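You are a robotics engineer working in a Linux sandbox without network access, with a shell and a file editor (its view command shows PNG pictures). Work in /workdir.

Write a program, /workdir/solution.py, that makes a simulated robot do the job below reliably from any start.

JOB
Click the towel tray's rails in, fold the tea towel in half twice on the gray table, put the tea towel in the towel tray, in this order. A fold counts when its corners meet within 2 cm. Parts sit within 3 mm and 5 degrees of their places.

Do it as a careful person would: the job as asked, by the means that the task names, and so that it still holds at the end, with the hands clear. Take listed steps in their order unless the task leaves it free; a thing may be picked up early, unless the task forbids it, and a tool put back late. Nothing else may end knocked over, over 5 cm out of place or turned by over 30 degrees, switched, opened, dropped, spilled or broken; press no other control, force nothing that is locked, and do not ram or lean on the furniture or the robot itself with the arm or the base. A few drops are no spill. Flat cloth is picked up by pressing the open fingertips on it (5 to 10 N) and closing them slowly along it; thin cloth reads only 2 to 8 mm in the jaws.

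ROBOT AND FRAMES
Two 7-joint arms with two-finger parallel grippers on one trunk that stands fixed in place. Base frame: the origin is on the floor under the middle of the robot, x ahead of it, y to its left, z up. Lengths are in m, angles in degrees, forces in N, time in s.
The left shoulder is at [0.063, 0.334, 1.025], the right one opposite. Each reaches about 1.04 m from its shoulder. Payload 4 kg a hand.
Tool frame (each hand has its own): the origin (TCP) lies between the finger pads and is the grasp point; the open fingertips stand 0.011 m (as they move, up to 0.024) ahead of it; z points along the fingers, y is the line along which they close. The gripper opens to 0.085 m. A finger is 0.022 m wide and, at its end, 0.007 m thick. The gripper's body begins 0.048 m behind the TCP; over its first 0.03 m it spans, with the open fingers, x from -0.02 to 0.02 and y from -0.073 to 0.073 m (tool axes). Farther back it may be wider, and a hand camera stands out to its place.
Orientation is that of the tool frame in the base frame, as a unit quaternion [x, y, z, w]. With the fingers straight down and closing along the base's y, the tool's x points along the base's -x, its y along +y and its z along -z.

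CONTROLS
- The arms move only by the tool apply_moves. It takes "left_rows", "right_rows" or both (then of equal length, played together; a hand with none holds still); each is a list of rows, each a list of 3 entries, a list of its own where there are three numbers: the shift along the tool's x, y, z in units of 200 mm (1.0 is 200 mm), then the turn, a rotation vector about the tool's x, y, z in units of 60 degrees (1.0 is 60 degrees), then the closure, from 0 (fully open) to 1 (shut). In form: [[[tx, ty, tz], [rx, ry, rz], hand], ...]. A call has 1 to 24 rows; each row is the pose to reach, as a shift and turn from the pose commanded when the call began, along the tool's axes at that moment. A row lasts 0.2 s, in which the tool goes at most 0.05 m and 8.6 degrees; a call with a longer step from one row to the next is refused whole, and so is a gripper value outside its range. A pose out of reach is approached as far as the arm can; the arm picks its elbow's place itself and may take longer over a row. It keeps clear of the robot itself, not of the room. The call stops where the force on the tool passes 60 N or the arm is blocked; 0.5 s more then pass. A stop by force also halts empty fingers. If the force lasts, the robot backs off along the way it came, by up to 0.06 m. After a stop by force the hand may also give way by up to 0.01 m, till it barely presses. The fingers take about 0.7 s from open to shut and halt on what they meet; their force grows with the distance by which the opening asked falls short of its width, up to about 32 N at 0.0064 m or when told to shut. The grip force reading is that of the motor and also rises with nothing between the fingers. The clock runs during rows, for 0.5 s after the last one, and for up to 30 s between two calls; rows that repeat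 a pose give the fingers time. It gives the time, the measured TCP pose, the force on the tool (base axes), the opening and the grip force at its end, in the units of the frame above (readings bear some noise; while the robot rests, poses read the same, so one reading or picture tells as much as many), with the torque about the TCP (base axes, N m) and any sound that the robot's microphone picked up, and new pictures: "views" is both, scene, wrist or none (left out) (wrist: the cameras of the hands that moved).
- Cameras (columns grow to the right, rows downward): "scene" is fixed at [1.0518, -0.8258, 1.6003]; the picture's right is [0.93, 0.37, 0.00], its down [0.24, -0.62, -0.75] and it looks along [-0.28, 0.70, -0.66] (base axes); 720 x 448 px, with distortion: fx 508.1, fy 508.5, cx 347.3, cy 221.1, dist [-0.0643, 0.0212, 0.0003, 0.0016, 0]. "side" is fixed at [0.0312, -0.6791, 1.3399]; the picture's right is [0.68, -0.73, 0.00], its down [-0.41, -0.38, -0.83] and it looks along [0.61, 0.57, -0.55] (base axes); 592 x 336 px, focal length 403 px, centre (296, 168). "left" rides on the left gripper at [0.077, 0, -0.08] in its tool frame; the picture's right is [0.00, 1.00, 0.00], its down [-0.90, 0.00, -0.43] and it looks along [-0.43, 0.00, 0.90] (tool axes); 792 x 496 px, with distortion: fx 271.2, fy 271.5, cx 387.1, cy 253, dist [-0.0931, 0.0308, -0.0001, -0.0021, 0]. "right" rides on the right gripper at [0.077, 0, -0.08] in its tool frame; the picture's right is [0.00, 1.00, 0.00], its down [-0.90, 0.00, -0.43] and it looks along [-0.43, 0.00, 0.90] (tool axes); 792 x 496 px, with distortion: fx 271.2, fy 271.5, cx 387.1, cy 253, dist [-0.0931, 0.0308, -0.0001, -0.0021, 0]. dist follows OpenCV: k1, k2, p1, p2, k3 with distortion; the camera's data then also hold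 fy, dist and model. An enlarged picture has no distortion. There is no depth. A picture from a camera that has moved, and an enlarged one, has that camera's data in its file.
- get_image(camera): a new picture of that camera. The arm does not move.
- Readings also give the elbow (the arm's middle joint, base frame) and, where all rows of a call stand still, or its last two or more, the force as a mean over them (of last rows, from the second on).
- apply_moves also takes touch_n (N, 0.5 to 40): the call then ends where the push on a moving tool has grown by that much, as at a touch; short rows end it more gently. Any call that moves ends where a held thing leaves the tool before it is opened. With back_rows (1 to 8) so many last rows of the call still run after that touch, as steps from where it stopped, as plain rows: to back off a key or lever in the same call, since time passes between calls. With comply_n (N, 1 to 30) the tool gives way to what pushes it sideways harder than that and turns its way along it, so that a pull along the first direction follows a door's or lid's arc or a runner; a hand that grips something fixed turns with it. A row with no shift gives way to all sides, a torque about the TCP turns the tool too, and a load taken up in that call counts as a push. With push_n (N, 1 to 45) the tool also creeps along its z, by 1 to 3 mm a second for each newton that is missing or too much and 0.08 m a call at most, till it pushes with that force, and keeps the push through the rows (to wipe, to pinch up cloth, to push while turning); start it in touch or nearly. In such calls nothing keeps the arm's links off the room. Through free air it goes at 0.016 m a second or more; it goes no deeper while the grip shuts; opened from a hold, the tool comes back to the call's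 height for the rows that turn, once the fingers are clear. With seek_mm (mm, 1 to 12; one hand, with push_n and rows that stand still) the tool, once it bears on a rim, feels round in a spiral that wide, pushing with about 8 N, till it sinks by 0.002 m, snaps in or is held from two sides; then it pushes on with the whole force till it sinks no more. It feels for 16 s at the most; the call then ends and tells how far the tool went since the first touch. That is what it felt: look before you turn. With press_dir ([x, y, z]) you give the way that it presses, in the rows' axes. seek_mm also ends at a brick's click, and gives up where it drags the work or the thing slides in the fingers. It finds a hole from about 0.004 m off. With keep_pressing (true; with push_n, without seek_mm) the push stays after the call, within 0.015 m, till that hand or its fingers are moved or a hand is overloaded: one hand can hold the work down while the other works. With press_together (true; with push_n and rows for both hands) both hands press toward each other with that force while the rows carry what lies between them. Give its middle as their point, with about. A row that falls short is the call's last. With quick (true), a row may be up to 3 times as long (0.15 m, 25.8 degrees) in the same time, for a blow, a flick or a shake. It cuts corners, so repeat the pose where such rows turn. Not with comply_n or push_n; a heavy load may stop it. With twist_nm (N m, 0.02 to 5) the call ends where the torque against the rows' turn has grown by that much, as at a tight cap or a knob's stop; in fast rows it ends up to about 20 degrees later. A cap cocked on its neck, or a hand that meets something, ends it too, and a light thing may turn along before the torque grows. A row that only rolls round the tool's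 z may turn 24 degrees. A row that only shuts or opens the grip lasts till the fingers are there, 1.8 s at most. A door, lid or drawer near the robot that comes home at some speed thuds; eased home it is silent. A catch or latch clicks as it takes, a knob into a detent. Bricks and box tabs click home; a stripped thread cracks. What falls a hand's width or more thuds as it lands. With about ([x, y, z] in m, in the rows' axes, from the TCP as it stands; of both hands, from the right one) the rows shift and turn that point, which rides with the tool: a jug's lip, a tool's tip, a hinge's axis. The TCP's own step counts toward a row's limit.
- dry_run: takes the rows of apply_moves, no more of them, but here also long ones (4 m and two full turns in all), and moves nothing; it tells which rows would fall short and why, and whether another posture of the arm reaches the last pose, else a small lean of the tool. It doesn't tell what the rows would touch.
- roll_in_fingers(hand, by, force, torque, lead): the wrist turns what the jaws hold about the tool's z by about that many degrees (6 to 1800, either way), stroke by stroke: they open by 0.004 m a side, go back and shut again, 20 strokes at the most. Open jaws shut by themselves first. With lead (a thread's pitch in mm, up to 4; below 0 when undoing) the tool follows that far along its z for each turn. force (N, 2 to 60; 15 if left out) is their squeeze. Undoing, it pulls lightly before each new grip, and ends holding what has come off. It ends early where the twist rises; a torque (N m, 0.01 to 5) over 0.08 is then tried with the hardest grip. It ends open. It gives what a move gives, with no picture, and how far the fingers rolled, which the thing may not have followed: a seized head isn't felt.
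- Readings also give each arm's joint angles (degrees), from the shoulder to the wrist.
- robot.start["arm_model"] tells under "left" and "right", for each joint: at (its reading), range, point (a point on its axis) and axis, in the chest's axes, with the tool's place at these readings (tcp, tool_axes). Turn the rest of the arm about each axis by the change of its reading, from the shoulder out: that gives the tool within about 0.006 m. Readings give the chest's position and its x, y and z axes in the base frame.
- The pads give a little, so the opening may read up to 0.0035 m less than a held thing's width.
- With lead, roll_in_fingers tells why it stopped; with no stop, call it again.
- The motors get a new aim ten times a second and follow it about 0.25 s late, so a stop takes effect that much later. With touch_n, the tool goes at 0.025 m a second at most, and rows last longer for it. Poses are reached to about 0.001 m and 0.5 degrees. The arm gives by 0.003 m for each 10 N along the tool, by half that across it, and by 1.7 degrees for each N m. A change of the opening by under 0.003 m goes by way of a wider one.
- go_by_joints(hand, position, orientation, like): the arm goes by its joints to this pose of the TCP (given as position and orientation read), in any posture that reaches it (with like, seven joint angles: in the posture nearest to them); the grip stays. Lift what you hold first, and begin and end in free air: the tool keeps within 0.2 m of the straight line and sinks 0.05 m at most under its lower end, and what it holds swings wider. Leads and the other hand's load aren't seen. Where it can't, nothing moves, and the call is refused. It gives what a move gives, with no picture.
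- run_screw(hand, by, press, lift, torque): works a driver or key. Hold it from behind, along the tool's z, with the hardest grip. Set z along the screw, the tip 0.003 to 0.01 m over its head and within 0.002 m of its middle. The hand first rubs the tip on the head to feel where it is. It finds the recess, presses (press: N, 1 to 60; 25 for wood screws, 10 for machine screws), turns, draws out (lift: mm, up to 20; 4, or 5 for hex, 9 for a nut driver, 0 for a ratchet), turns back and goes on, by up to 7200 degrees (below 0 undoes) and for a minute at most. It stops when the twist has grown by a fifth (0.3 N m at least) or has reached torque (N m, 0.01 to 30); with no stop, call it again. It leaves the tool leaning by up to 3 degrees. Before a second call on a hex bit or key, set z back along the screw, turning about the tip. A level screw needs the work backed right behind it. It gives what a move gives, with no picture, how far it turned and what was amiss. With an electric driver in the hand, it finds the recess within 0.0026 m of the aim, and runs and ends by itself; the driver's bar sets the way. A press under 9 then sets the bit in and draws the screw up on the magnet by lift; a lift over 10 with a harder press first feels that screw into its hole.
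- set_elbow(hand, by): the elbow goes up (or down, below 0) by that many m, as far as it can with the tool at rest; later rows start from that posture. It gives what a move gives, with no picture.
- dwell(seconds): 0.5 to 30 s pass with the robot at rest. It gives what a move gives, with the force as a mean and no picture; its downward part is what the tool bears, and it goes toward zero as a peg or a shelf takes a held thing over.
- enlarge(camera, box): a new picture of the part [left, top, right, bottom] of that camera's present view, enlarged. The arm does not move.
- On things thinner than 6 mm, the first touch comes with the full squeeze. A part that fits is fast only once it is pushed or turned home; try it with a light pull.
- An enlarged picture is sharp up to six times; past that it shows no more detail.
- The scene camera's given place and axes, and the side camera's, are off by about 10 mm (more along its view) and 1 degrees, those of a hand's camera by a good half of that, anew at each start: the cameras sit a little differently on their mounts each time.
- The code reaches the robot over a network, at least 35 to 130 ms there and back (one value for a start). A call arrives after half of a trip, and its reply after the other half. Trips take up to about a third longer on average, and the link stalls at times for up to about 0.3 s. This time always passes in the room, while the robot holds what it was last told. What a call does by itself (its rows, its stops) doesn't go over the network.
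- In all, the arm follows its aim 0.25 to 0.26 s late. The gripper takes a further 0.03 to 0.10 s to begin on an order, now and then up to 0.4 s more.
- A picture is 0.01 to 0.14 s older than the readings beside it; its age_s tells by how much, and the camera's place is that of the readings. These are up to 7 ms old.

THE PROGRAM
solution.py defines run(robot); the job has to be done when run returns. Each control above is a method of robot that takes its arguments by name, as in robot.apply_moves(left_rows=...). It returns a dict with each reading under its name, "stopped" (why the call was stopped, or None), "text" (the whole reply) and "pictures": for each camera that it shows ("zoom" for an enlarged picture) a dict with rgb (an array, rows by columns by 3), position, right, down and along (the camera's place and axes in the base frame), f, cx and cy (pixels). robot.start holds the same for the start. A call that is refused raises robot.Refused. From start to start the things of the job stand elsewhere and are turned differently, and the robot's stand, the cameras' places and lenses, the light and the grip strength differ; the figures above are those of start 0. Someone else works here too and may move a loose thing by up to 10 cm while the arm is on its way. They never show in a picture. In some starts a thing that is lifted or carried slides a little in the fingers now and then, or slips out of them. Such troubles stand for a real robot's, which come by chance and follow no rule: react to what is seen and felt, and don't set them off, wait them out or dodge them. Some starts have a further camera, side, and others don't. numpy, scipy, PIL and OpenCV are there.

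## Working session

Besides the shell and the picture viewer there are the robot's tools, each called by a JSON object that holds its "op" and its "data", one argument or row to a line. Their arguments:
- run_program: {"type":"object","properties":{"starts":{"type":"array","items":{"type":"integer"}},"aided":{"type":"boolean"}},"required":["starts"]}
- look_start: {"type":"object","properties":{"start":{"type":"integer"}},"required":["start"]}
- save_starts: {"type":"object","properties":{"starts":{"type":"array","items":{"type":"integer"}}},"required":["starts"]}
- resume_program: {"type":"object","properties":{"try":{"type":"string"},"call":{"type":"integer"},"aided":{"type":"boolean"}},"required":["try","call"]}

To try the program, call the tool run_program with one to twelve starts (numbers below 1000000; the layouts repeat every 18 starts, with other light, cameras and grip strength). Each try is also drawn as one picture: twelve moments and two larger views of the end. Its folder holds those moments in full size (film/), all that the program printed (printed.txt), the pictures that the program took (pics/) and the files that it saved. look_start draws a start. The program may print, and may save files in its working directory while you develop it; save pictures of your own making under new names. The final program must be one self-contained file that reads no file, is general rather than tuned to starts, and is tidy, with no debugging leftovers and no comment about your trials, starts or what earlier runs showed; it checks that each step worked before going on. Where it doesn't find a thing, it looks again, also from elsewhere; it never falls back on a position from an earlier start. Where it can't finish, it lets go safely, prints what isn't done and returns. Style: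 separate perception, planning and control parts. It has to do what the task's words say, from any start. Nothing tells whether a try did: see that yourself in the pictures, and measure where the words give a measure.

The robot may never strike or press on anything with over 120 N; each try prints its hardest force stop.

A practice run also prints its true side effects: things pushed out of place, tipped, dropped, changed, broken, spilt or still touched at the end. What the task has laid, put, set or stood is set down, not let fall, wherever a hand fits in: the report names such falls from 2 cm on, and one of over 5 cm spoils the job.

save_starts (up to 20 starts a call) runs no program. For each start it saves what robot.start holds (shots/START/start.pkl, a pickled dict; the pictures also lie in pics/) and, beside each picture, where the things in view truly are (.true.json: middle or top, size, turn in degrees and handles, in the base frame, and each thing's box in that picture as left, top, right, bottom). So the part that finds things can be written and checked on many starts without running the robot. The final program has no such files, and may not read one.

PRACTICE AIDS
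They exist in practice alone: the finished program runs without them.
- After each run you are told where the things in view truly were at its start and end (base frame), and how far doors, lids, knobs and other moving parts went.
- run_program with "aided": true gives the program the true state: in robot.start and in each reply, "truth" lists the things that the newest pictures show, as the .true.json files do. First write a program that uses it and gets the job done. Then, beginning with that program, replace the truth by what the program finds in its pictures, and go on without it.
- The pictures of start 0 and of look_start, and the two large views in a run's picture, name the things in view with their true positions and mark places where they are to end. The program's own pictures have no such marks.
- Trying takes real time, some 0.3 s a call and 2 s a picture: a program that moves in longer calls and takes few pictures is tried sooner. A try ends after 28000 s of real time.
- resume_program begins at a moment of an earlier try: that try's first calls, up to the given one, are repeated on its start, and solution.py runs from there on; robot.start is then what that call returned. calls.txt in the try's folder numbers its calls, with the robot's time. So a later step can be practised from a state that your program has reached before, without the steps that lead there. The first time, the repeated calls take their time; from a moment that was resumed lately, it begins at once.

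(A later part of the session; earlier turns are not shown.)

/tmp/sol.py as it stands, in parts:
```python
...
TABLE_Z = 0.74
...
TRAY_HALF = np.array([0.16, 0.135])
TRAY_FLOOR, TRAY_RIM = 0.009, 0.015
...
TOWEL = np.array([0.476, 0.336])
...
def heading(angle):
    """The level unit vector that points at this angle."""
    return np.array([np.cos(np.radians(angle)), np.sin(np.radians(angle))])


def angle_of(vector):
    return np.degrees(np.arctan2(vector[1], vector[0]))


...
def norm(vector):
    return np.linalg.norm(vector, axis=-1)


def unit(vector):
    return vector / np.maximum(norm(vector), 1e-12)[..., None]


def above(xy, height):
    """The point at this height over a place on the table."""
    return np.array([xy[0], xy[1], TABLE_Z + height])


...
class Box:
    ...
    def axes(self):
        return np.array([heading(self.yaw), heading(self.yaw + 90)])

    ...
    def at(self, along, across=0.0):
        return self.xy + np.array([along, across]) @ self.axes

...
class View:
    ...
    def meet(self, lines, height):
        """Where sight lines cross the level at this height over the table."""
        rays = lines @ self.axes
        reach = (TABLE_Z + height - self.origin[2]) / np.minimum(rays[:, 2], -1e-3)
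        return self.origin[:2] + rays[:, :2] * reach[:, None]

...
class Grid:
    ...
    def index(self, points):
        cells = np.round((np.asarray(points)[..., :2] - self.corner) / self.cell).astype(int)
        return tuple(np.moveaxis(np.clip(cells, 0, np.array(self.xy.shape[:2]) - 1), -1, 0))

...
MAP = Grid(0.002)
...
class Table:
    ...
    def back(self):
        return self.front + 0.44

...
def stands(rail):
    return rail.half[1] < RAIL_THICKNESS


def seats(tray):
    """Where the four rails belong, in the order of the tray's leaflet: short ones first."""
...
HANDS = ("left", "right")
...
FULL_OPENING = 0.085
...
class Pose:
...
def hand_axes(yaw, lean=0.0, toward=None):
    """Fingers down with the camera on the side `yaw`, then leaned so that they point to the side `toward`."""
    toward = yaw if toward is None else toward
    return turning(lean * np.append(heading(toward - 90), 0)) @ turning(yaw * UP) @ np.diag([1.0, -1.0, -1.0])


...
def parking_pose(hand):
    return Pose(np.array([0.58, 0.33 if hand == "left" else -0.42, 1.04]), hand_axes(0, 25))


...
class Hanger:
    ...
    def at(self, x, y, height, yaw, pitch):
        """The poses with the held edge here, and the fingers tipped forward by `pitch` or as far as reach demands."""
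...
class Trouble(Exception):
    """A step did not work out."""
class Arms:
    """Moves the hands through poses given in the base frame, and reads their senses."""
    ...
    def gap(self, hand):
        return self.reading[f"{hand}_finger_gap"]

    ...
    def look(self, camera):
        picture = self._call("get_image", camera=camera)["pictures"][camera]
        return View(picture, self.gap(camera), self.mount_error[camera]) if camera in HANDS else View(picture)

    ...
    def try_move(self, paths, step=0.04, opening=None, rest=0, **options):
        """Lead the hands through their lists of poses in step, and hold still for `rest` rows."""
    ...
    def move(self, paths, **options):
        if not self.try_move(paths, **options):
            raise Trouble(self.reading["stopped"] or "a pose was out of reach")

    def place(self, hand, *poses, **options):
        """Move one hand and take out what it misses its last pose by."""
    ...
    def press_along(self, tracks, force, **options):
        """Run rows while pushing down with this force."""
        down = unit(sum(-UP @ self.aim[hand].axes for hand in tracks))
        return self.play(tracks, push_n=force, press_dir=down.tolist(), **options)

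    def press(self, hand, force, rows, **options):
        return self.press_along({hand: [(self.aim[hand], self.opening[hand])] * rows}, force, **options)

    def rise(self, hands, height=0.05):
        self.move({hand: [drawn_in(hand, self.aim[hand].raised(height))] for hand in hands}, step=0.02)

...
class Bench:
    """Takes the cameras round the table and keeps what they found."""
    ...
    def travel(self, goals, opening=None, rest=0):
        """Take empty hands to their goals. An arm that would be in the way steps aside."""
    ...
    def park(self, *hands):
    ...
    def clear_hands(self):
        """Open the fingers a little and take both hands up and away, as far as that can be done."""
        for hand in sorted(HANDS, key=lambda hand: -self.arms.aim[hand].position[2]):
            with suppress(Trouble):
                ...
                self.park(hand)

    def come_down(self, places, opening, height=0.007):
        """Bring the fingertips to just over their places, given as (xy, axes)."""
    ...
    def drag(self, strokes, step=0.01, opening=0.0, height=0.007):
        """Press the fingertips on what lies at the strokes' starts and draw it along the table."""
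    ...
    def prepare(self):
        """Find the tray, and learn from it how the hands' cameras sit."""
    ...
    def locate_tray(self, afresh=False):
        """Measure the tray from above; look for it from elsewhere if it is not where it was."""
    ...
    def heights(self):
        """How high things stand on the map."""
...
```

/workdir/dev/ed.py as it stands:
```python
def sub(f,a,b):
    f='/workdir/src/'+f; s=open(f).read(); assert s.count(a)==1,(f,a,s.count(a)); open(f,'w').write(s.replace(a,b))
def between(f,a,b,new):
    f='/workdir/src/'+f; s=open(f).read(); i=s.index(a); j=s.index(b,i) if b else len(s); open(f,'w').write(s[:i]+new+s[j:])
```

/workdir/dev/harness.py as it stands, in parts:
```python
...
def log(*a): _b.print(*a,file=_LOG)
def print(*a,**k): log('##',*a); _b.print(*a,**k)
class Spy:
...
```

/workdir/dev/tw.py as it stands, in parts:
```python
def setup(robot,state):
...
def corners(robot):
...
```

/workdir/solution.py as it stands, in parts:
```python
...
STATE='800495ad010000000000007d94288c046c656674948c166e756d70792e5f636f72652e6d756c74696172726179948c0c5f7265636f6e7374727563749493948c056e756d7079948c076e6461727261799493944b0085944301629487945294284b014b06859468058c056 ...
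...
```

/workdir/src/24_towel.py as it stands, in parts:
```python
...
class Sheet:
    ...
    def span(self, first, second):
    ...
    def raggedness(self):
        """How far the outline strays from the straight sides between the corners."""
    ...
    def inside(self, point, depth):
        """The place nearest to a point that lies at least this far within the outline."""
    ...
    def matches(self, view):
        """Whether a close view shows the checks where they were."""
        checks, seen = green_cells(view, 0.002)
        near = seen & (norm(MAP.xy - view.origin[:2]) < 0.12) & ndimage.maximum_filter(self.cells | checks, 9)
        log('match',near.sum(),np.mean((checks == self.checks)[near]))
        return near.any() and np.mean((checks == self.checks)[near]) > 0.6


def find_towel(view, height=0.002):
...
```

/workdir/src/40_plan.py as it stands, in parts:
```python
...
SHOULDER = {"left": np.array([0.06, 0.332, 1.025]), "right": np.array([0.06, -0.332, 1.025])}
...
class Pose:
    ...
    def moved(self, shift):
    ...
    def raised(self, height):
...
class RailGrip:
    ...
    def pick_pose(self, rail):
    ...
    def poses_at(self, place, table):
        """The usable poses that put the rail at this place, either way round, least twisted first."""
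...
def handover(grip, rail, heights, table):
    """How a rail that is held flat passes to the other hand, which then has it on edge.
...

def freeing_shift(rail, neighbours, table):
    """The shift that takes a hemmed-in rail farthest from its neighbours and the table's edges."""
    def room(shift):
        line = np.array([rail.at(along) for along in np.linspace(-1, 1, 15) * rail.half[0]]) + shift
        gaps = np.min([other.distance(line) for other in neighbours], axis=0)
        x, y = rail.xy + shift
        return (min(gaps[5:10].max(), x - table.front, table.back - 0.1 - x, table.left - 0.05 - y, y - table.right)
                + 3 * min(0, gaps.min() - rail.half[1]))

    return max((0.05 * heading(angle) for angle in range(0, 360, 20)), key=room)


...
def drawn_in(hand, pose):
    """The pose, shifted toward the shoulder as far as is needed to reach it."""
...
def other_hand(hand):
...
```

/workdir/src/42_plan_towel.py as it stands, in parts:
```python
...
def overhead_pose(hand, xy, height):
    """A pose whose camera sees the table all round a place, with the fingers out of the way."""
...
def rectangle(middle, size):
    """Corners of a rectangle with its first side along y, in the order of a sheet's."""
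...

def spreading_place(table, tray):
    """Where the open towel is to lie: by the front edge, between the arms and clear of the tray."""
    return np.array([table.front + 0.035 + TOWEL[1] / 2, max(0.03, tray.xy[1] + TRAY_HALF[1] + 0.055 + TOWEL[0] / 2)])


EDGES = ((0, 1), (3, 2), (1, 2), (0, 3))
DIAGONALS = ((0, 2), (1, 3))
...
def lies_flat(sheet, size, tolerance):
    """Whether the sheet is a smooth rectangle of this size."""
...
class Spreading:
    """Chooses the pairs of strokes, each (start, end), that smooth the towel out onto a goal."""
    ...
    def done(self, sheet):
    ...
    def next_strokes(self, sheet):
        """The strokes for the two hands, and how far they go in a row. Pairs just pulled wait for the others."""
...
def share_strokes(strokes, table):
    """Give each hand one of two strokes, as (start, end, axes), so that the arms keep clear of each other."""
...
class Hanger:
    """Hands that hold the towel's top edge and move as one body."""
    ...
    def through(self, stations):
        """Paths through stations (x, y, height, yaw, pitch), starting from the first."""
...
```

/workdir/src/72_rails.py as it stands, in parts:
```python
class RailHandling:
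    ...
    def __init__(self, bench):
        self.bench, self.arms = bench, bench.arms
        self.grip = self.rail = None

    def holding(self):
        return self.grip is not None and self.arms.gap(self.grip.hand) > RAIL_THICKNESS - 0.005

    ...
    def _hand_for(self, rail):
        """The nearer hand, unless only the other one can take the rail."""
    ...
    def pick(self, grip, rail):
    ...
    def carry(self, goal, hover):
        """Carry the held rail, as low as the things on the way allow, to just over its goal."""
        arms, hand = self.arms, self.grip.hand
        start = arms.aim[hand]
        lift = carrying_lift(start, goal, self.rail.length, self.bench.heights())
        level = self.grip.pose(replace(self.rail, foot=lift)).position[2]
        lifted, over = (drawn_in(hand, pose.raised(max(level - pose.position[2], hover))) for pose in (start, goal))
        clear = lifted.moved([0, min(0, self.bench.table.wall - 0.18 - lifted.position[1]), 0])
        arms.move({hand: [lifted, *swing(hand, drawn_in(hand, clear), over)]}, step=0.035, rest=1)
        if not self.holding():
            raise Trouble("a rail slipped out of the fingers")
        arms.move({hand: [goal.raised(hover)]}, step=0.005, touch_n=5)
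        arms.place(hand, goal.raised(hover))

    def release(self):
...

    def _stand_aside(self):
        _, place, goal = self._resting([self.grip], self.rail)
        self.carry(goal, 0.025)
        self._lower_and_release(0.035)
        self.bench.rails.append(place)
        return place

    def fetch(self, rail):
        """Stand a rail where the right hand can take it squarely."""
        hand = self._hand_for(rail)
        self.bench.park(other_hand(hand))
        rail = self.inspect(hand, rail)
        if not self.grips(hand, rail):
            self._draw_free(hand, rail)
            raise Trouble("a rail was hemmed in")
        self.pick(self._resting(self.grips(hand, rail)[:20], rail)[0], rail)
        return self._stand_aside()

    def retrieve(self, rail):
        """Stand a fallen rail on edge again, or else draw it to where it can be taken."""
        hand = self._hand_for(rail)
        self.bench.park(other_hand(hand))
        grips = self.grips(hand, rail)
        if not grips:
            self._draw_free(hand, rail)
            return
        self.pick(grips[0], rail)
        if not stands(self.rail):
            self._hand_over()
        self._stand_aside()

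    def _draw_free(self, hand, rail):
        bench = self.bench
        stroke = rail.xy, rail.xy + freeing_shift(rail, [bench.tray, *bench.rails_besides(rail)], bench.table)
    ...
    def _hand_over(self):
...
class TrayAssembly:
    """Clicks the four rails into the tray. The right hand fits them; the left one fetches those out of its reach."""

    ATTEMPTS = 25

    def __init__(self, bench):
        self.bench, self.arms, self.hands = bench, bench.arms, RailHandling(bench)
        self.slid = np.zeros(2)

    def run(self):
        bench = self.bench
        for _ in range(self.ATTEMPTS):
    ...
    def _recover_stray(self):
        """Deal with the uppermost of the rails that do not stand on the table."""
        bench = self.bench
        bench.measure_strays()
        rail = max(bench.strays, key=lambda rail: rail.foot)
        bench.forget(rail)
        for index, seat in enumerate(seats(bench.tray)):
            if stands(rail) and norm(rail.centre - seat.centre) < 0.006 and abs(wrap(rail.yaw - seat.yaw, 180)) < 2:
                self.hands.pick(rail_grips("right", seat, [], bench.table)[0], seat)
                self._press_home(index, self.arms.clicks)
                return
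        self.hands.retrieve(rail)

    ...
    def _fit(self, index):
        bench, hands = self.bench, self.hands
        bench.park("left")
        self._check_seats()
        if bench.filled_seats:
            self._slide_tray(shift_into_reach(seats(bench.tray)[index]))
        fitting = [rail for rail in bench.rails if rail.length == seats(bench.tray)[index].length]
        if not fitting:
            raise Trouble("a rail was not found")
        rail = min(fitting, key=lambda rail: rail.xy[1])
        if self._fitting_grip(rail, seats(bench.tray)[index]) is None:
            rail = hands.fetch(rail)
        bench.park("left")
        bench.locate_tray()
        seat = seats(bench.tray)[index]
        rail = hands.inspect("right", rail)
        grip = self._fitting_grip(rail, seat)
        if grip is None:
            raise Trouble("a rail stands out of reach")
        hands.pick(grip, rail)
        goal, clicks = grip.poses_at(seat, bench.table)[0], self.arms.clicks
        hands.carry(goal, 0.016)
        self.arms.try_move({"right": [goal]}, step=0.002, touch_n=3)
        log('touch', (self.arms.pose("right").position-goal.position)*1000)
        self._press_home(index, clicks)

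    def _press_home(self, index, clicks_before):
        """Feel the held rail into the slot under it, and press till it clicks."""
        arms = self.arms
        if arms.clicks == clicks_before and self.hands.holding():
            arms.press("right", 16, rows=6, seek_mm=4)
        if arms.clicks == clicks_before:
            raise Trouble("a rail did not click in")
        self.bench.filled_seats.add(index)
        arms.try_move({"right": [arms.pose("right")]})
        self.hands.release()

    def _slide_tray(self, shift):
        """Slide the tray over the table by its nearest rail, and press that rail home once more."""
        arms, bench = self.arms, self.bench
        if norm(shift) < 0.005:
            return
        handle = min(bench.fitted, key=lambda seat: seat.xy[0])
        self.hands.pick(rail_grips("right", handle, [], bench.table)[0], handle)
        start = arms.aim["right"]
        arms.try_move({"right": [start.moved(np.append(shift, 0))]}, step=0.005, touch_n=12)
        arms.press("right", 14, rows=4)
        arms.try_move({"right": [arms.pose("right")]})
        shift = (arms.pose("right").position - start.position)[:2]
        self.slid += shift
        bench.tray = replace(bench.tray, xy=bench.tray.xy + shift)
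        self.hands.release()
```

```bash
cd /workdir && PYTHONPATH=dev python3 - <<'E'
from ed import *
sub('40_plan.py','''def freeing_shift(''','''def edge_turned_up(grip):
    """The side of a rail, taken flat with this grip, that is on top after the handover."""
    return heading(grip.yaw - 90 * np.sign(SHOULDER[grip.hand][1]))


def roomier_side(rail, heights, table):
    """The direction across a standing rail in which it can best be laid flat."""
    def crowding(side):
        line = np.array([rail.at(along, 0.045 * side) for along in np.linspace(-1, 1, 15) * rail.half[0]])
        return heights[MAP.index(line)].mean() + max(0, table.front + 0.05 - line[:, 0].mean())

    return min((-1, 1), key=crowding) * rail.axes[1]


def freeing_shift(''')
sub('72_rails.py','''        self.grip = self.rail = None

''','''        self.grip = self.rail = None
        self.upper_edge = np.zeros(2)

''')
sub('72_rails.py','''        lifted, over = (drawn_in(hand, pose.raised(max(level - pose.position[2], hover))) for pose in (start, goal))
''','''        lifted, over = (drawn_in(hand, pose.raised(max(level - pose.position[2], 0))) for pose in (start, goal.raised(hover)))
''')
sub('72_rails.py','''        hand = self._hand_for(rail)
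        self.bench.park(other_hand(hand))
        grips = self.grips(hand, rail)
        if not grips:
            self._draw_free(hand, rail)
            return
        self.pick(grips[0], rail)
        if not stands(self.rail):
            self._hand_over()
        self._stand_aside()
''','''        hand = self._hand_for(rail)
        grips = self.grips(hand, rail) + self.grips(other_hand(hand), rail)
        if not grips:
            self._draw_free(hand, rail)
            return
        grip = min(grips, key=lambda grip: edge_turned_up(grip) @ self.upper_edge < 0)
        self.bench.park(other_hand(grip.hand))
        self.pick(grip, rail)
        if not stands(self.rail):
            self._hand_over()
        self.upper_edge = np.zeros(2)
        self.stand_aside()

    def tip_over(self, rail):
        """Lay a rail that stands upside down on its side, so that it can be taken up the right way."""
        arms, bench = self.arms, self.bench
        side = roomier_side(rail, bench.heights(), bench.table)
        for grip in self.grips("right", rail)[:1]:
            pose = grip.pick_pose(rail).raised(0.012)
            bench.travel({"right": pose.raised(0.03)}, opening=0.04)
            arms.try_move({"right": [pose, pose.moved(np.append(0.034 * side, 0))]}, step=0.005, touch_n=6)
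            arms.rise(["right"])
            self.upper_edge = -side
''')
s=open('src/72_rails.py').read().replace('_stand_aside','stand_aside'); open('src/72_rails.py','w').write(s)
sub('72_rails.py','ATTEMPTS = 25','ATTEMPTS = 50')
sub('72_rails.py','''        self.slid = np.zeros(2)
''','''        self.slid = np.zeros(2)
        self.clicks = self.arms.clicks
''')
sub('72_rails.py','self._press_home(index, self.arms.clicks)','self._press_home(index)')
sub('72_rails.py','goal, clicks = grip.poses_at(seat, bench.table)[0], self.arms.clicks','goal = grip.poses_at(seat, bench.table)[0]')
between('72_rails.py',"        log('touch'",'    def _slide_tray','''        self._press_home(index)

    def _press_home(self, index):
        """Feel the held rail into the slot under it, and press till it clicks."""
        arms, bench, hands = self.arms, self.bench, self.hands
        tray, touch = bench.tray, arms.pose("right").position[2]
        if arms.clicks == self.clicks and hands.holding():
            arms.press("right", 16, rows=6, seek_mm=4)
        if arms.clicks > self.clicks:
            bench.filled_seats.add(index)
            self._ease_off()
            return
        sank = arms.pose("right").position[2] < max(touch - 0.004, hands.grip.pose(seats(tray)[index]).position[2] + 0.002)
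        if sank and hands.holding():
            rail = hands.stand_aside()
            bench.locate_tray()
            if norm(bench.tray.xy - tray.xy) < 0.012:
                hands.tip_over(rail)
                raise Trouble("a rail went in without a click, and is being turned over")
        raise Trouble("a rail did not click in")

    def _ease_off(self):
        self.clicks = self.arms.clicks
        self.arms.try_move({"right": [self.arms.pose("right")]})
        self.hands.release()

''')
sub('72_rails.py','''        arms.try_move({"right": [arms.pose("right")]})
        shift = (arms''','''        shift = (arms''')
sub('72_rails.py','''xy=bench.tray.xy + shift)
        self.hands.release()''','''xy=bench.tray.xy + shift)
        self._ease_off()''')
E
./mkt 010_start3 <<'E'
def run(robot):
    robot,a,b=setup(robot,STATE); b.filled_seats={0,1}
    t=TrayAssembly(b); t.slid=np.array([-0.115,0.]); t.ATTEMPTS=14
    b.clear_hands()
    t.run()
E
grep -n " 39[0-9]\.[0-9] s\| 40[0-2]\.[0-9] s" runs/036_start3/calls.txt
```

```text
218:218 392.0 s apply_moves
219:219 393.6 s apply_moves
220:220 397.7 s apply_moves
221:221 400.6 s apply_moves
222:222 400.6 s get_image
```

{"op": "resume_program", "data": {
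  "try": "036_start3",
  "call": 220,
  "aided": true
}}

```text
start 3: the program ran to its end; ended at 948 s after 296 calls; force stops 0; side effects: none; picture: runs/037_start3/film.png
truly, at the start (base frame, m): long rail middle [0.654, 0.45, 0.757], turned -92.0 degrees; long rail middle [0.679, 0.349, 0.757], turned -76.0 degrees; short rail middle [0.649, 0.167, 0.757], turned -29.0 degrees; short rail middle [0.662, -0.143, 0.757], turned 168.0 degrees; tea towel middle [0.777, 0.004, 0.758], its own corners [[0.686, 0.104, 0.741], [0.706, -0.051, 0.741], [0.901, -0.075, 0.742], [0.873, 0.133, 0.742]], 23% lying open; gray table top [0.845, -0.075, 0.74], turned -90.0 degrees; towel tray top [0.71, -0.45, 0.749], turned -90.0 degrees; door lever middle [0.339, 0.522, 1.021], turned to -0.0 degrees (shut 0.0, open 40.0)
truly, at the end (base frame, m): long rail middle [0.712, -0.324, 0.766], turned 91.0 degrees; long rail middle [0.715, -0.574, 0.766], turned -89.0 degrees; short rail middle [0.863, -0.447, 0.766], turned -89.0 degrees; short rail middle [0.563, -0.451, 0.766], turned 91.0 degrees; tea towel middle [0.777, 0.004, 0.758], its own corners [[0.686, 0.104, 0.741], [0.706, -0.051, 0.741], [0.901, -0.075, 0.742], [0.873, 0.133, 0.742]], 23% lying open; gray table top [0.845, -0.075, 0.74], turned -90.0 degrees; towel tray top [0.713, -0.449, 0.749], turned -89.0 degrees; towel tray middle [0.713, -0.449, 0.747], turned -89.0 degrees; door lever middle [0.339, 0.522, 1.021], turned to -0.0 degrees (shut 0.0, open 40.0)
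truly, parts that move: door lever turns from 0 (shut) to 40 (open) degrees: -0 at the start, -0 to -0 on the way, -0 at the end; door turns from 0 (shut) to 100 (open) degrees: 0 at the start, 0 to 0 on the way, 0 at the end
Rails: a rail did not click in; looking again.
Rails: a rail went in without a click, and is being turned over; looking again.
```

```bash
cd /workdir && ./lg 037_start3 "'touch_n': [36]\|push_n\|SURVEY\|##\|left the tool\|^stray" 260
```

```text
SURVEY Table(front=0.496,left=0.467) tray [ 0.5978 -0.452 ] -0.3 {0,1} stand (0.654,0.450,-2,0.28) stray (0.629,0.294,30,0.28)
stray [0.5057 0.2281 0.7457] [0.7514 0.3625 0.7462] 0.2800284402965647 -6.29749083264023e-05 0.03400000000000003 227
SURVEY Table(front=0.496,left=0.467) tray [ 0.598  -0.4521] -0.3 {0,1} stand (0.592,-0.002,90,0.28) (0.654,0.450,-2,0.28) stray
86 t=543/209 {'touch_n': 3} R [0.5988,-0.5783,0.7938] F[0.6,-0.1,0.3] g0.0122 ["stopped in row 8 (right hand): the force on the tool changed by as much as was asked; the commanded pose now lies on the row's line,as far along as t"]
87 t=560/229 {'push_n': 16,'seek_mm': 4} R [0.5979,-0.5768,0.7928] F[-2.8,-1.2,8.0] g0.0122 ['the right tool went since the first touch: [-0.001,0.0016,-0.001]']
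## Rails: a rail did not click in; looking again.
88 t=567/237  R [0.5842,0.0008,0.861] F[-0.2,0.3,-0.9] g0.0 ['stopped in row 24 (right hand): the held thing left the tool; the commanded pose is now the measured one']
SURVEY Table(front=0.496,left=0.467) tray [ 0.6034 -0.4506] 0.4 {0,1} stand (0.584,0.012,-89,0.28) (0.654,0.450,-2,0.28) stray
124 t=628/285 {'touch_n': 3} R [0.6044,-0.5766,0.7962] F[-0.1,1.2,0.6] g0.012 ["stopped in row 7 (right hand): the force on the tool changed by as much as was asked; the commanded pose now lies on the row's line,as far along as t"]
125 t=634/291 {'push_n': 16,'seek_mm': 4} R [0.6036,-0.5705,0.79] F[0.1,-0.2,1.9] g0.012 ['the right tool went since the first touch: [-0.0006,0.006,-0.0062]','stopped in row 6 (right hand): it sank and bears again,or is held from two sides; the commanded pose
137 t=662/312 {'touch_n': 6} R [0.6101,0.0191,0.7903] F[-0.3,0.2,-0.3] g0.0405 
## Rails: a rail went in without a click,and is being turned over; looking again.
SURVEY Table(front=0.496,left=0.467) tray [ 0.6013 -0.4465] 0.4 {0,1} stand (0.654,0.450,-2,0.28) stray (0.602,0.023,90,0.28)
stray [ 0.5983 -0.117   0.7465] [0.5981 0.163  0.7462] 0.28001196634428926 0.00034900665677673436 0.03400000000000003 238
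SURVEY Table(front=0.496,left=0.467) tray [ 0.6015 -0.4467] 0.4 {0,1} stand (0.591,-0.003,-90,0.28) (0.654,0.450,-2,0.28) stray
224 t=813/434 {'touch_n': 3} R [0.6022,-0.5706,0.7913] F[-0.5,0.5,-1.6] g0.0118 ["stopped in row 9 (right hand): the force on the tool changed by as much as was asked; the commanded pose now lies on the row's line,as far along as t"]
225 t=816/437 {'push_n': 16,'seek_mm': 4} R [0.6026,-0.5708,0.7871] F[0.0,0.1,0.8] g0.0118 ['the right tool went since the first touch: [-0.0001,-0.0001,-0.0008]','heard: snap','stopped in row 6 (right hand): it sank and bears again,or is held from two sides; 
273 t=899/512 {'touch_n': 3} R [0.6003,-0.3208,0.7941] F[-0.7,1.2,1.0] g0.0123 ["stopped in row 8 (right hand): the force on the tool changed by as much as was asked; the commanded pose now lies on the row's line,as far along as t"]
274 t=912/530 {'push_n': 16,'seek_mm': 4} R [0.5955,-0.3248,0.79] F[0.6,-0.5,0.9] g0.0123 ['the right tool went since the first touch: [-0.0052,-0.0039,-0.0037]','heard: snap','stopped in row 6 (right hand): it sank and bears again,or is held from two sides; t
291 t=940/554 {'push_n': 14} R [0.5634,-0.4511,0.7866] F[-4.9,2.1,15.9] g0.0119 
```

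```bash
cd /workdir && cat > src/74_towel.py <<'E'
class TowelFolding:
    """Spreads the towel, folds it twice and lays it in the tray.

    A fold is made by lifting the towel along the fold's line, so that its halves hang together,
    and laying it down again. The corners are never gripped, so they stay flat.
    """

    ATTEMPTS = 6
    STROKES = 26
    SIZES = (TOWEL, TOWEL * [1, 0.5], TOWEL[::-1] / 2)
    OVERHANG = 0.032
    LAYER_GAP = 0.0012

    def __init__(self, bench):
        self.bench, self.arms = bench, bench.arms
        self.folds = 0

    def run(self):
        for _ in range(self.ATTEMPTS):
            try:
                if self.folds == 0:
                    self._fold_lengthwise(self._spread())
                if self.folds == 1:
                    self._fold_across(self._check_fold())
                self._put_in_tray(self._check_fold())
                return
            except Trouble as trouble:
                print(f"Towel: {trouble}; looking again.")
                self._let_go()
        raise Trouble("the towel is not in the tray" if self.folds == 2 else "the towel is not folded twice")

    def _place(self, folds):
        return towel_place(folds, self.bench.table, self.bench.tray)

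    def _let_go(self):
        """Lower what the hands still hold onto the table, and take them away."""
        arms = self.arms
        holding = [hand for hand in HANDS if arms.opening[hand] == 0 and arms.gap(hand) > self.LAYER_GAP / 2]
        with suppress(Trouble):
            if holding:
                arms.try_move({hand: [arms.aim[hand].raised(min(0, TABLE_Z + 0.05 - arms.aim[hand].position[2]))]
                               for hand in holding}, step=0.02, touch_n=5)
        self.bench.clear_hands()

    def _look(self, hand, xy, height, level=0.002):
        self.bench.travel({hand: overhead_pose(hand, xy, height), other_hand(hand): parking_pose(other_hand(hand))},
                          opening=FULL_OPENING, rest=3)
        sheet = find_towel(self.arms.look(hand), level)
        if sheet is None:
            self.folds = 0
            raise Trouble("the towel was not found")
        log('sheet',self.folds,sheet.corners.round(3).tolist(),np.array([sheet.span(*p) for p in EDGES+DIAGONALS]).round(3),'rag %.3f'%sheet.raggedness())
        return sheet

    def _spread(self):
        spreading = Spreading(rectangle(self._place(0), TOWEL))
        for _ in range(self.STROKES):
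            sheet = self._look("left", self._place(0) + [0.01, 0], 0.43)
            if spreading.done(sheet):
                return sheet
            strokes, step = spreading.next_strokes(sheet)
            plan = share_strokes(strokes, self.bench.table)
            log('pull',spreading.pulled[-1] or ('sweep',spreading.swept[-1]),bool(plan))
            if plan:
                self.bench.drag(plan, step)
        raise Trouble("the towel would not lie flat")

    def _check_fold(self):
        """The folded towel. Its outline is too large or askew unless the corners meet."""
        xy = self._place(self.folds)
        for _ in range(2):
            sheet = self._look("left", xy + [0.02, 0], 0.33)
            if norm(sheet.middle - xy) < 0.04:
                break
            xy = sheet.middle
        if not lies_flat(sheet, self.SIZES[self.folds], 0.02):
            self.folds = 0
            raise Trouble("the corners of a fold do not meet")
        return sheet

    def _pinch(self, sheet, places, opening):
        """Gather a pleat of all layers between the fingers of both hands."""
        arms = self.arms
        self.bench.come_down(places, opening)
        if not all(sheet.matches(arms.look(hand)) for hand in places):
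            raise Trouble("the towel has moved")
        widths = [*[opening] * 5, *np.linspace(opening, 0, 10), 0, 0]
        arms.press_along({hand: [(arms.aim[hand], width) for width in widths] for hand in places}, 6)
        self._check_hold(HANDS, self.LAYER_GAP * (1 + 1.5 * self.folds))
        left, right = (places[hand][0] for hand in HANDS)
        ease = 0.0015 * np.append(unit(left - right), 0)
        poses = {"left": arms.pose("left").moved(-ease), "right": arms.pose("right").moved(ease)}
        return Hanger(poses, above((left + right) / 2, 0.002), angle_of(left - right))

    def _check_hold(self, hands, least_gap=LAYER_GAP / 2):
        if min(self.arms.gap(hand) for hand in hands) < least_gap:
            raise Trouble("the fingers have no hold of the towel")

    def _lay_down(self, hanger, drop, tail, direction):
        """Lift the towel, carry it to `tail` and lay it out along x, so gently that its lower edge trails."""
        arms, (x, y) = self.arms, tail
        hang = (x, y, drop + 0.015, 90, 0)
        self.folds += 1
        arms.move(hanger.through([(*hanger.middle[:2], 0.002, hanger.yaw, 0),
                                  (*hanger.middle[:2], drop + 0.025, hanger.yaw, 0), hang]), step=0.022, rest=3)
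        self._check_hold(HANDS)
        arms.move(hanger.through([hang, (x + 0.075 * direction, y, drop - 0.022, 90, 0),
                                  (x + (drop + 0.05) * direction, y, 0.008, 90, 0)]), step=0.015)
        self._release(HANDS)

    def _release(self, hands):
        self.arms.grip(hands, 0.028, rows=4)
        self.arms.rise(hands)

    def _fold_lengthwise(self, sheet):
        left, right = (sheet.corners[[0, 3]].mean(axis=0), sheet.corners[[1, 2]].mean(axis=0))
        line = unit(left - right)
        hanger = self._pinch(sheet, {"left": (left - 0.014 * line, hand_axes(angle_of(-line))),
                                     "right": (right + 0.014 * line, hand_axes(angle_of(line)))}, 0.045)
        self._lay_down(hanger, TOWEL[1] / 2 - 0.013, self._place(1) - [0.128, 0], 1)

    def _fold_across(self, sheet):
        near, far = (sheet.inside(sheet.corners[list(pair)].mean(axis=0), 0.002) for pair in EDGES[:2])
        line = unit(far - near)
        hanger = self._pinch(sheet, {"left": (far - 0.014 * line, hand_axes(angle_of(line))),
                                     "right": (near + 0.005 * line, hand_axes(angle_of(line), 36))}, 0.06)
        self._lay_down(hanger, TOWEL[0] / 2 - 0.015, self._place(2) + [0.165, 0], -1)

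    def _put_in_tray(self, sheet):
        """Draw the folded edge out over the table's edge, take all layers there, and lay the towel in."""
        arms, bench = self.arms, self.bench
        edge = sheet.corners[:2].mean(axis=0)
        goal = np.array([bench.table.front - self.OVERHANG + 0.06, 0.05])
        bench.park("left")
        bench.drag({"right": (edge + 0.06 * unit(sheet.middle - edge), goal, hand_axes(0, 10))}, opening=0.06)
        bench.locate_tray()
        sheet = self._look("right", goal + [0.075, 0], 0.3)
        x, y = bench.table.front - 0.018, sheet.corners[:2, 1].mean() - 0.024
        hanger = Hanger({"right": Pose(above((x, y), 0.013), hand_axes(90))}, above((x, y), 0), 90)
        over, before, around = (x + 0.04, y, 0.12, 90, 15), (x - 0.023, y, 0.006, 90, 62), (x, y, 0.006, 90, 62)
        bench.travel(hanger.at(*over), opening=0.05)
        arms.place("right", *hanger.through([over, (x - 0.028, y, 0.05, 90, 55), before])["right"])
        arms.try_move(hanger.through([before, around]), step=0.01, touch_n=5)
        arms.grip(["right"], 0.0, rows=6)
        self._check_hold(["right"], 2 * self.LAYER_GAP)
        lifting, laying = way_into_tray(around, bench.tray)
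        arms.move(hanger.through(lifting), step=0.025, rest=2)
        self._check_hold(["right"])
        arms.move(hanger.through(laying), step=0.015)
        self._release(["right"])
        sheet = self._look("right", bench.tray.xy, 0.33, TRAY_FLOOR + 0.003)


E
cat > src/90_run.py <<'E'
def run(robot):
    bench = Bench(Arms(robot))
    left_to_do = "the rails are not all clicked in, and the towel is neither folded nor in the tray"
    try:
        bench.prepare()
        TrayAssembly(bench).run()
        left_to_do = "the rails are in, but the towel does not lie folded twice in the tray"
        TowelFolding(bench).run()
        print("Done: the rails are clicked in and the towel lies in the tray, folded twice.")
    except Trouble as trouble:
        print(f"Not done: {left_to_do} ({trouble}).")
    bench.clear_hands()
E
PYTHONPATH=dev python3 - <<'E'
from ed import *
between('42_plan_towel.py','def spreading_place','EDGES =','''def towel_place(folds, table, tray):
    """Where the towel is to lie after so many folds: by the front edge, between the arms and clear of the tray."""
    ahead, left = ((0.035 + TOWEL[1] / 2, 0.03), (0.128, 0.08), (0.17, 0.12))[folds]
    return np.array([table.front + ahead, max(left, tray.xy[1] + TRAY_HALF[1] + 0.055 + TOWEL[0] / 2)])


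''')
s=open('src/42_plan_towel.py').read().rstrip('\n').lstrip('\n')+'''


def way_into_tray(start, tray):
    """Stations that lift the folded towel from the table's edge, and those that lay it in the tray from the back."""
    x, y = start[:2]
    yaw = 90 + tray.yaw
    laying = [(*tray.at(along, -0.018), height, yaw, pitch) for along, height, pitch in (
        (0.19, 0.245, 25), (0.13, 0.238, 22), (0.06, 0.19, 20), (-0.03, 0.09, 15), (-0.092, 0.032, 10))]
    return [start, (x + 0.1, y, 0.13, 90, 30), (x + 0.24, y, 0.27, 90, 15), (*tray.at(0.1, 0.2), 0.31, yaw, 20),
            (*laying[0][:2], 0.31, yaw, 20), laying[0]], laying


'''
open('src/42_plan_towel.py','w').write(s)
sub('24_towel.py','[near]) > 0.6','[near]) > 0.78')
E
cat > dev/t_all.py <<'E'
_run=run
def run(robot): _run(Spy(robot))
E
for f in src/*.py; do python3 - "$f" <<'E'
import sys
f=sys.argv[1]; s=open(f).read().strip('\n'); open(f,'w').write(s+('\n' if '90_' in f else '\n\n' if '00_' in f else '\n\n\n'))
E
done
(cat dev/t_all.py; echo "TowelFolding.ATTEMPTS=1; TrayAssembly.ATTEMPTS=12") | ./mk
```

```text
(no output)
```

{"op": "run_program", "data": {
  "starts": [1,2,4,7,8,15],
  "aided": true
}}

```text
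start 1: the program ran to its end; ended at 1270 s after 692 calls; force stops 0; side effects: none; picture: runs/038_start1/film.png
truly, at the start (base frame, m): long rail middle [0.679, 0.36, 0.757], turned -79.0 degrees; long rail middle [0.746, 0.425, 0.757], turned 91.0 degrees; short rail middle [0.714, 0.175, 0.757], turned -15.0 degrees; short rail middle [0.766, -0.222, 0.757], turned 22.0 degrees; tea towel middle [0.777, 0.004, 0.758], its own corners [[0.686, 0.104, 0.741], [0.706, -0.051, 0.741], [0.901, -0.075, 0.742], [0.873, 0.133, 0.742]], 23% lying open; gray table top [0.845, -0.075, 0.74], turned -90.0 degrees; towel tray top [0.71, -0.45, 0.749], turned -90.0 degrees; door lever middle [0.339, 0.522, 1.021], turned to -0.0 degrees (shut 0.0, open 40.0); towel tray middle [0.71, -0.45, 0.747], turned -90.0 degrees
truly, at the end (base frame, m): long rail middle [0.714, -0.489, 0.766], turned -46.0 degrees; long rail middle [0.597, 0.124, 0.757], turned -179.0 degrees; short rail middle [0.735, -0.295, 0.766], turned -46.0 degrees; short rail middle [0.52, -0.504, 0.766], turned 134.0 degrees; tea towel middle [0.777, 0.004, 0.758], its own corners [[0.686, 0.104, 0.741], [0.706, -0.051, 0.741], [0.901, -0.075, 0.742], [0.873, 0.133, 0.742]], 23% lying open; gray table top [0.845, -0.075, 0.74], turned -90.0 degrees; towel tray top [0.627, -0.399, 0.749], turned -46.0 degrees; towel tray middle [0.627, -0.399, 0.747], turned -46.0 degrees; door lever middle [0.339, 0.522, 1.021], turned to -0.0 degrees (shut 0.0, open 40.0)
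truly, parts that move: door lever turns from 0 (shut) to 40 (open) degrees: -0 at the start, -0 to -0 on the way, -0 at the end
Rails: stopped in row 8 (left hand): the held thing left the tool; the commanded pose is now the measured one; looking again.
Rails: a rail went in without a click, and is being turned over; looking again.
Rails: stopped in row 13 (left hand): the held thing left the tool; the commanded pose is now the measured one; looking again.
Rails: a rail is no longer in its slot; looking again.
Rails: stopped in row 8 (right hand): the held thing left the tool; the commanded pose is now the measured one; looking again.
Rails: a rail went in without a click, and is being turned over; looking again.
Rails: stopped in row 7 (right hand): the held thing left the tool; the commanded pose is now the measured one; looking again.
Not done: the rails are not all clicked in, and the towel is neither folded nor in the tray (only 3 of the 4 rails are in).

start 2: the program ran to its end; ended at 878 s after 430 calls; force stops 0; side effects: none; picture: runs/038_start2/film.png
truly, at the start (base frame, m): long rail middle [0.68, 0.41, 0.757], turned -96.0 degrees; long rail middle [0.699, 0.221, 0.757], turned -91.0 degrees; short rail middle [0.692, 0.325, 0.757], turned -10.0 degrees; short rail middle [0.707, -0.215, 0.757], turned -22.0 degrees; tea towel middle [0.777, 0.004, 0.758], its own corners [[0.686, 0.104, 0.741], [0.706, -0.051, 0.741], [0.901, -0.075, 0.742], [0.873, 0.133, 0.742]], 23% lying open; gray table top [0.845, -0.075, 0.74], turned -90.0 degrees; towel tray top [0.71, -0.45, 0.749], turned -90.0 degrees; towel tray middle [0.71, -0.45, 0.747], turned -90.0 degrees; door lever middle [0.339, 0.522, 1.021], turned to -0.0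 degrees (shut 0.0, open 40.0)
truly, at the end (base frame, m): long rail middle [0.705, -0.33, 0.766], turned 90.0 degrees; long rail middle [0.705, -0.58, 0.766], turned 90.0 degrees; short rail middle [0.855, -0.455, 0.766], turned -90.0 degrees; short rail middle [0.555, -0.454, 0.766], turned -90.0 degrees; tea towel middle [0.71, -0.458, 0.754], its own corners [[0.802, -0.557, 0.75], [0.819, -0.541, 0.753], [0.824, -0.54, 0.751], [0.821, -0.537, 0.75]], 26% lying open; gray table top [0.845, -0.075, 0.74], turned -90.0 degrees; towel tray top [0.705, -0.455, 0.749], turned -90.0 degrees; door lever middle [0.339, 0.522, 1.021], turned to -0.0 degrees (shut 0.0, open 40.0); towel tray middle [0.705, -0.455, 0.747], turned -90.0 degrees
truly, parts that move: door lever turns from 0 (shut) to 40 (open) degrees: -0 at the start, -0 to -0 on the way, -0 at the end
Rails: stopped in row 7 (left hand): the held thing left the tool; the commanded pose is now the measured one; looking again.
Done: the rails are clicked in and the towel lies in the tray, folded twice.

start 4: the program ran to its end; ended at 783 s after 433 calls; force stops 0; side effects: none; picture: runs/038_start4/film.png
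truly, at the start (base frame, m): long rail middle [0.662, 0.304, 0.757], turned 90.0 degrees; long rail middle [0.663, 0.438, 0.757], turned -64.0 degrees; short rail middle [0.65, 0.546, 0.757], turned -9.0 degrees; short rail middle [0.636, -0.14, 0.757], turned -147.0 degrees; tea towel middle [0.777, 0.104, 0.758], its own corners [[0.686, 0.204, 0.741], [0.706, 0.049, 0.741], [0.901, 0.025, 0.742], [0.873, 0.233, 0.742]], 23% lying open; gray table top [0.845, 0.025, 0.74], turned -90.0 degrees; towel tray top [0.71, -0.35, 0.749], turned -90.0 degrees; door lever middle [0.339, 0.622, 1.021], turned to -0.0 degrees (shut 0.0, open 40.0); towel tray middle [0.71, -0.35, 0.747], turned -90.0 degrees
truly, at the end (base frame, m): long rail middle [0.662, 0.304, 0.757], turned 90.0 degrees; long rail middle [0.663, 0.438, 0.757], turned -64.0 degrees; short rail middle [0.758, -0.349, 0.766], turned -90.0 degrees; short rail middle [0.458, -0.349, 0.766], turned -90.0 degrees; tea towel middle [0.777, 0.104, 0.758], its own corners [[0.686, 0.204, 0.741], [0.706, 0.049, 0.741], [0.901, 0.025, 0.742], [0.873, 0.233, 0.742]], 23% lying open; gray table top [0.845, 0.025, 0.74], turned -90.0 degrees; towel tray top [0.608, -0.349, 0.749], turned -90.0 degrees; towel tray middle [0.608, -0.349, 0.747], turned -90.0 degrees; door lever middle [0.339, 0.622, 1.021], turned to -0.0 degrees (shut 0.0, open 40.0)
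truly, parts that move: door lever turns from 0 (shut) to 40 (open) degrees: -0 at the start, -0 to -0 on the way, -0 at the end
Rails: stopped in row 15 (right hand): the held thing left the tool; the commanded pose is now the measured one; looking again.
Rails: a rail went in without a click, and is being turned over; looking again.
Rails: a rail is no longer in its slot; looking again.
Rails: a rail is not where it was seen; looking again.
Rails: a rail is not where it was seen; looking again.
Rails: a rail is not where it was seen; looking again.
Rails: a rail is not where it was seen; looking again.
Rails: a rail is not where it was seen; looking again.
Rails: a rail is not where it was seen; looking again.
Rails: a rail is not where it was seen; looking again.
Not done: the rails are not all clicked in, and the towel is neither folded nor in the tray (only 1 of the 4 rails are in).

start 7: the program ran to its end; ended at 766 s after 363 calls; force stops 0; side effects: none; picture: runs/038_start7/film.png
truly, at the start (base frame, m): long rail middle [0.692, 0.395, 0.757], turned -78.0 degrees; long rail middle [0.662, 0.258, 0.757], turned -89.0 degrees; short rail middle [0.65, 0.322, 0.757], turned -174.0 degrees; short rail middle [0.76, -0.23, 0.757], turned 174.0 degrees; tea towel middle [0.745, 0.052, 0.76], its own corners [[0.643, 0.146, 0.741], [0.667, -0.015, 0.741], [0.865, -0.029, 0.741], [0.807, 0.194, 0.741]], 25% lying open; gray table top [0.845, -0.075, 0.74], turned -90.0 degrees; towel tray top [0.71, -0.45, 0.749], turned -90.0 degrees; door lever middle [0.339, 0.522, 1.021], turned to -0.0 degrees (shut 0.0, open 40.0); towel tray middle [0.71, -0.45, 0.747], turned -90.0 degrees
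truly, at the end (base frame, m): long rail middle [0.708, -0.323, 0.766], turned -90.0 degrees; long rail middle [0.709, -0.573, 0.766], turned -90.0 degrees; short rail middle [0.859, -0.447, 0.766], turned -90.0 degrees; short rail middle [0.559, -0.448, 0.766], turned 90.0 degrees; tea towel middle [0.715, -0.45, 0.755], its own corners [[0.811, -0.541, 0.75], [0.821, -0.539, 0.753], [0.846, -0.519, 0.751], [0.808, -0.535, 0.752]], 26% lying open; gray table top [0.845, -0.075, 0.74], turned -90.0 degrees; towel tray top [0.709, -0.448, 0.749], turned -90.0 degrees; door lever middle [0.339, 0.522, 1.021], turned to -0.0 degrees (shut 0.0, open 40.0); towel tray middle [0.709, -0.448, 0.747], turned -90.0 degrees
truly, parts that move: door lever turns from 0 (shut) to 40 (open) degrees: -0 at the start, -0 to -0 on the way, -0 at the end
Done: the rails are clicked in and the towel lies in the tray, folded twice.

start 8: the program ran to its end; ended at 813 s after 394 calls; force stops 0; side effects: none; picture: runs/038_start8/film.png
truly, at the start (base frame, m): long rail middle [0.657, 0.399, 0.757], turned -96.0 degrees; long rail middle [0.731, 0.301, 0.757], turned 77.0 degrees; short rail middle [0.729, 0.208, 0.757], turned -171.0 degrees; short rail middle [0.74, -0.211, 0.757], turned 157.0 degrees; tea towel middle [0.777, 0.004, 0.758], its own corners [[0.686, 0.104, 0.741], [0.706, -0.051, 0.741], [0.901, -0.075, 0.742], [0.873, 0.133, 0.742]], 23% lying open; gray table top [0.845, -0.075, 0.74], turned -90.0 degrees; towel tray top [0.71, -0.45, 0.749], turned -90.0 degrees; door lever middle [0.339, 0.522, 1.021], turned to -0.0 degrees (shut 0.0, open 40.0); towel tray middle [0.71, -0.45, 0.747], turned -90.0 degrees
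truly, at the end (base frame, m): long rail middle [0.705, -0.327, 0.766], turned -90.0 degrees; long rail middle [0.706, -0.577, 0.766], turned 90.0 degrees; short rail middle [0.856, -0.451, 0.766], turned -90.0 degrees; short rail middle [0.556, -0.452, 0.766], turned 90.0 degrees; tea towel middle [0.711, -0.456, 0.757], its own corners [[0.802, -0.539, 0.75], [0.814, -0.541, 0.75], [0.828, -0.534, 0.751], [0.829, -0.517, 0.75]], 24% lying open; gray table top [0.845, -0.075, 0.74], turned -90.0 degrees; towel tray top [0.706, -0.452, 0.749], turned -90.0 degrees; door lever middle [0.339, 0.522, 1.021], turned to -0.0 degrees (shut 0.0, open 40.0); towel tray middle [0.706, -0.452, 0.747], turned -90.0 degrees
truly, parts that move: door lever turns from 0 (shut) to 40 (open) degrees: -0 at the start, -0 to -0 on the way, -0 at the end
Rails: stopped in row 8 (left hand): the held thing left the tool; the commanded pose is now the measured one; looking again.
Done: the rails are clicked in and the towel lies in the tray, folded twice.

start 15: the program ran to its end; ended at 1044 s after 537 calls; force stops 0; side effects: none; picture: runs/038_start15/film.png
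truly, at the start (base frame, m): long rail middle [0.678, 0.438, 0.757], turned 80.0 degrees; long rail middle [0.763, 0.352, 0.757], turned -85.0 degrees; short rail middle [0.656, 0.218, 0.757], turned 156.0 degrees; short rail middle [0.719, -0.182, 0.757], turned 30.0 degrees; tea towel middle [0.797, 0.05, 0.759], its own corners [[0.691, 0.141, 0.741], [0.729, -0.023, 0.741], [0.914, -0.037, 0.741], [0.843, 0.186, 0.741]], 24% lying open; gray table top [0.845, -0.025, 0.74], turned -90.0 degrees; towel tray top [0.71, -0.4, 0.749], turned -90.0 degrees; door lever middle [0.339, 0.572, 1.021], turned to -0.0 degrees (shut 0.0, open 40.0); towel tray middle [0.71, -0.4, 0.747], turned -90.0 degrees
truly, at the end (base frame, m): long rail middle [0.704, -0.278, 0.766], turned -90.0 degrees; long rail middle [0.705, -0.528, 0.766], turned -90.0 degrees; short rail middle [0.855, -0.403, 0.766], turned -90.0 degrees; short rail middle [0.555, -0.404, 0.766], turned 90.0 degrees; tea towel middle [0.711, -0.41, 0.757], its own corners [[0.808, -0.489, 0.75], [0.817, -0.494, 0.753], [0.815, -0.498, 0.752], [0.811, -0.488, 0.751]], 24% lying open; gray table top [0.845, -0.025, 0.74], turned -90.0 degrees; towel tray top [0.705, -0.403, 0.749], turned -90.0 degrees; towel tray middle [0.705, -0.403, 0.747], turned -90.0 degrees; door lever middle [0.339, 0.572, 1.021], turned to -0.0 degrees (shut 0.0, open 40.0)
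truly, parts that move: door lever turns from 0 (shut) to 40 (open) degrees: -0 at the start, -0 to -0 on the way, -0 at the end
Rails: stopped in row 11 (left hand): the held thing left the tool; the commanded pose is now the measured one; looking again.
Rails: stopped in row 10 (right hand): the held thing left the tool; the commanded pose is now the measured one; looking again.
Rails: a rail went in without a click, and is being turned over; looking again.
Rails: stopped in row 10 (left hand): the held thing left the tool; the commanded pose is now the measured one; looking again.
Rails: stopped in row 7 (left hand): the held thing left the tool; the commanded pose is now the measured one; looking again.
Done: the rails are clicked in and the towel lies in the tray, folded twice.
```

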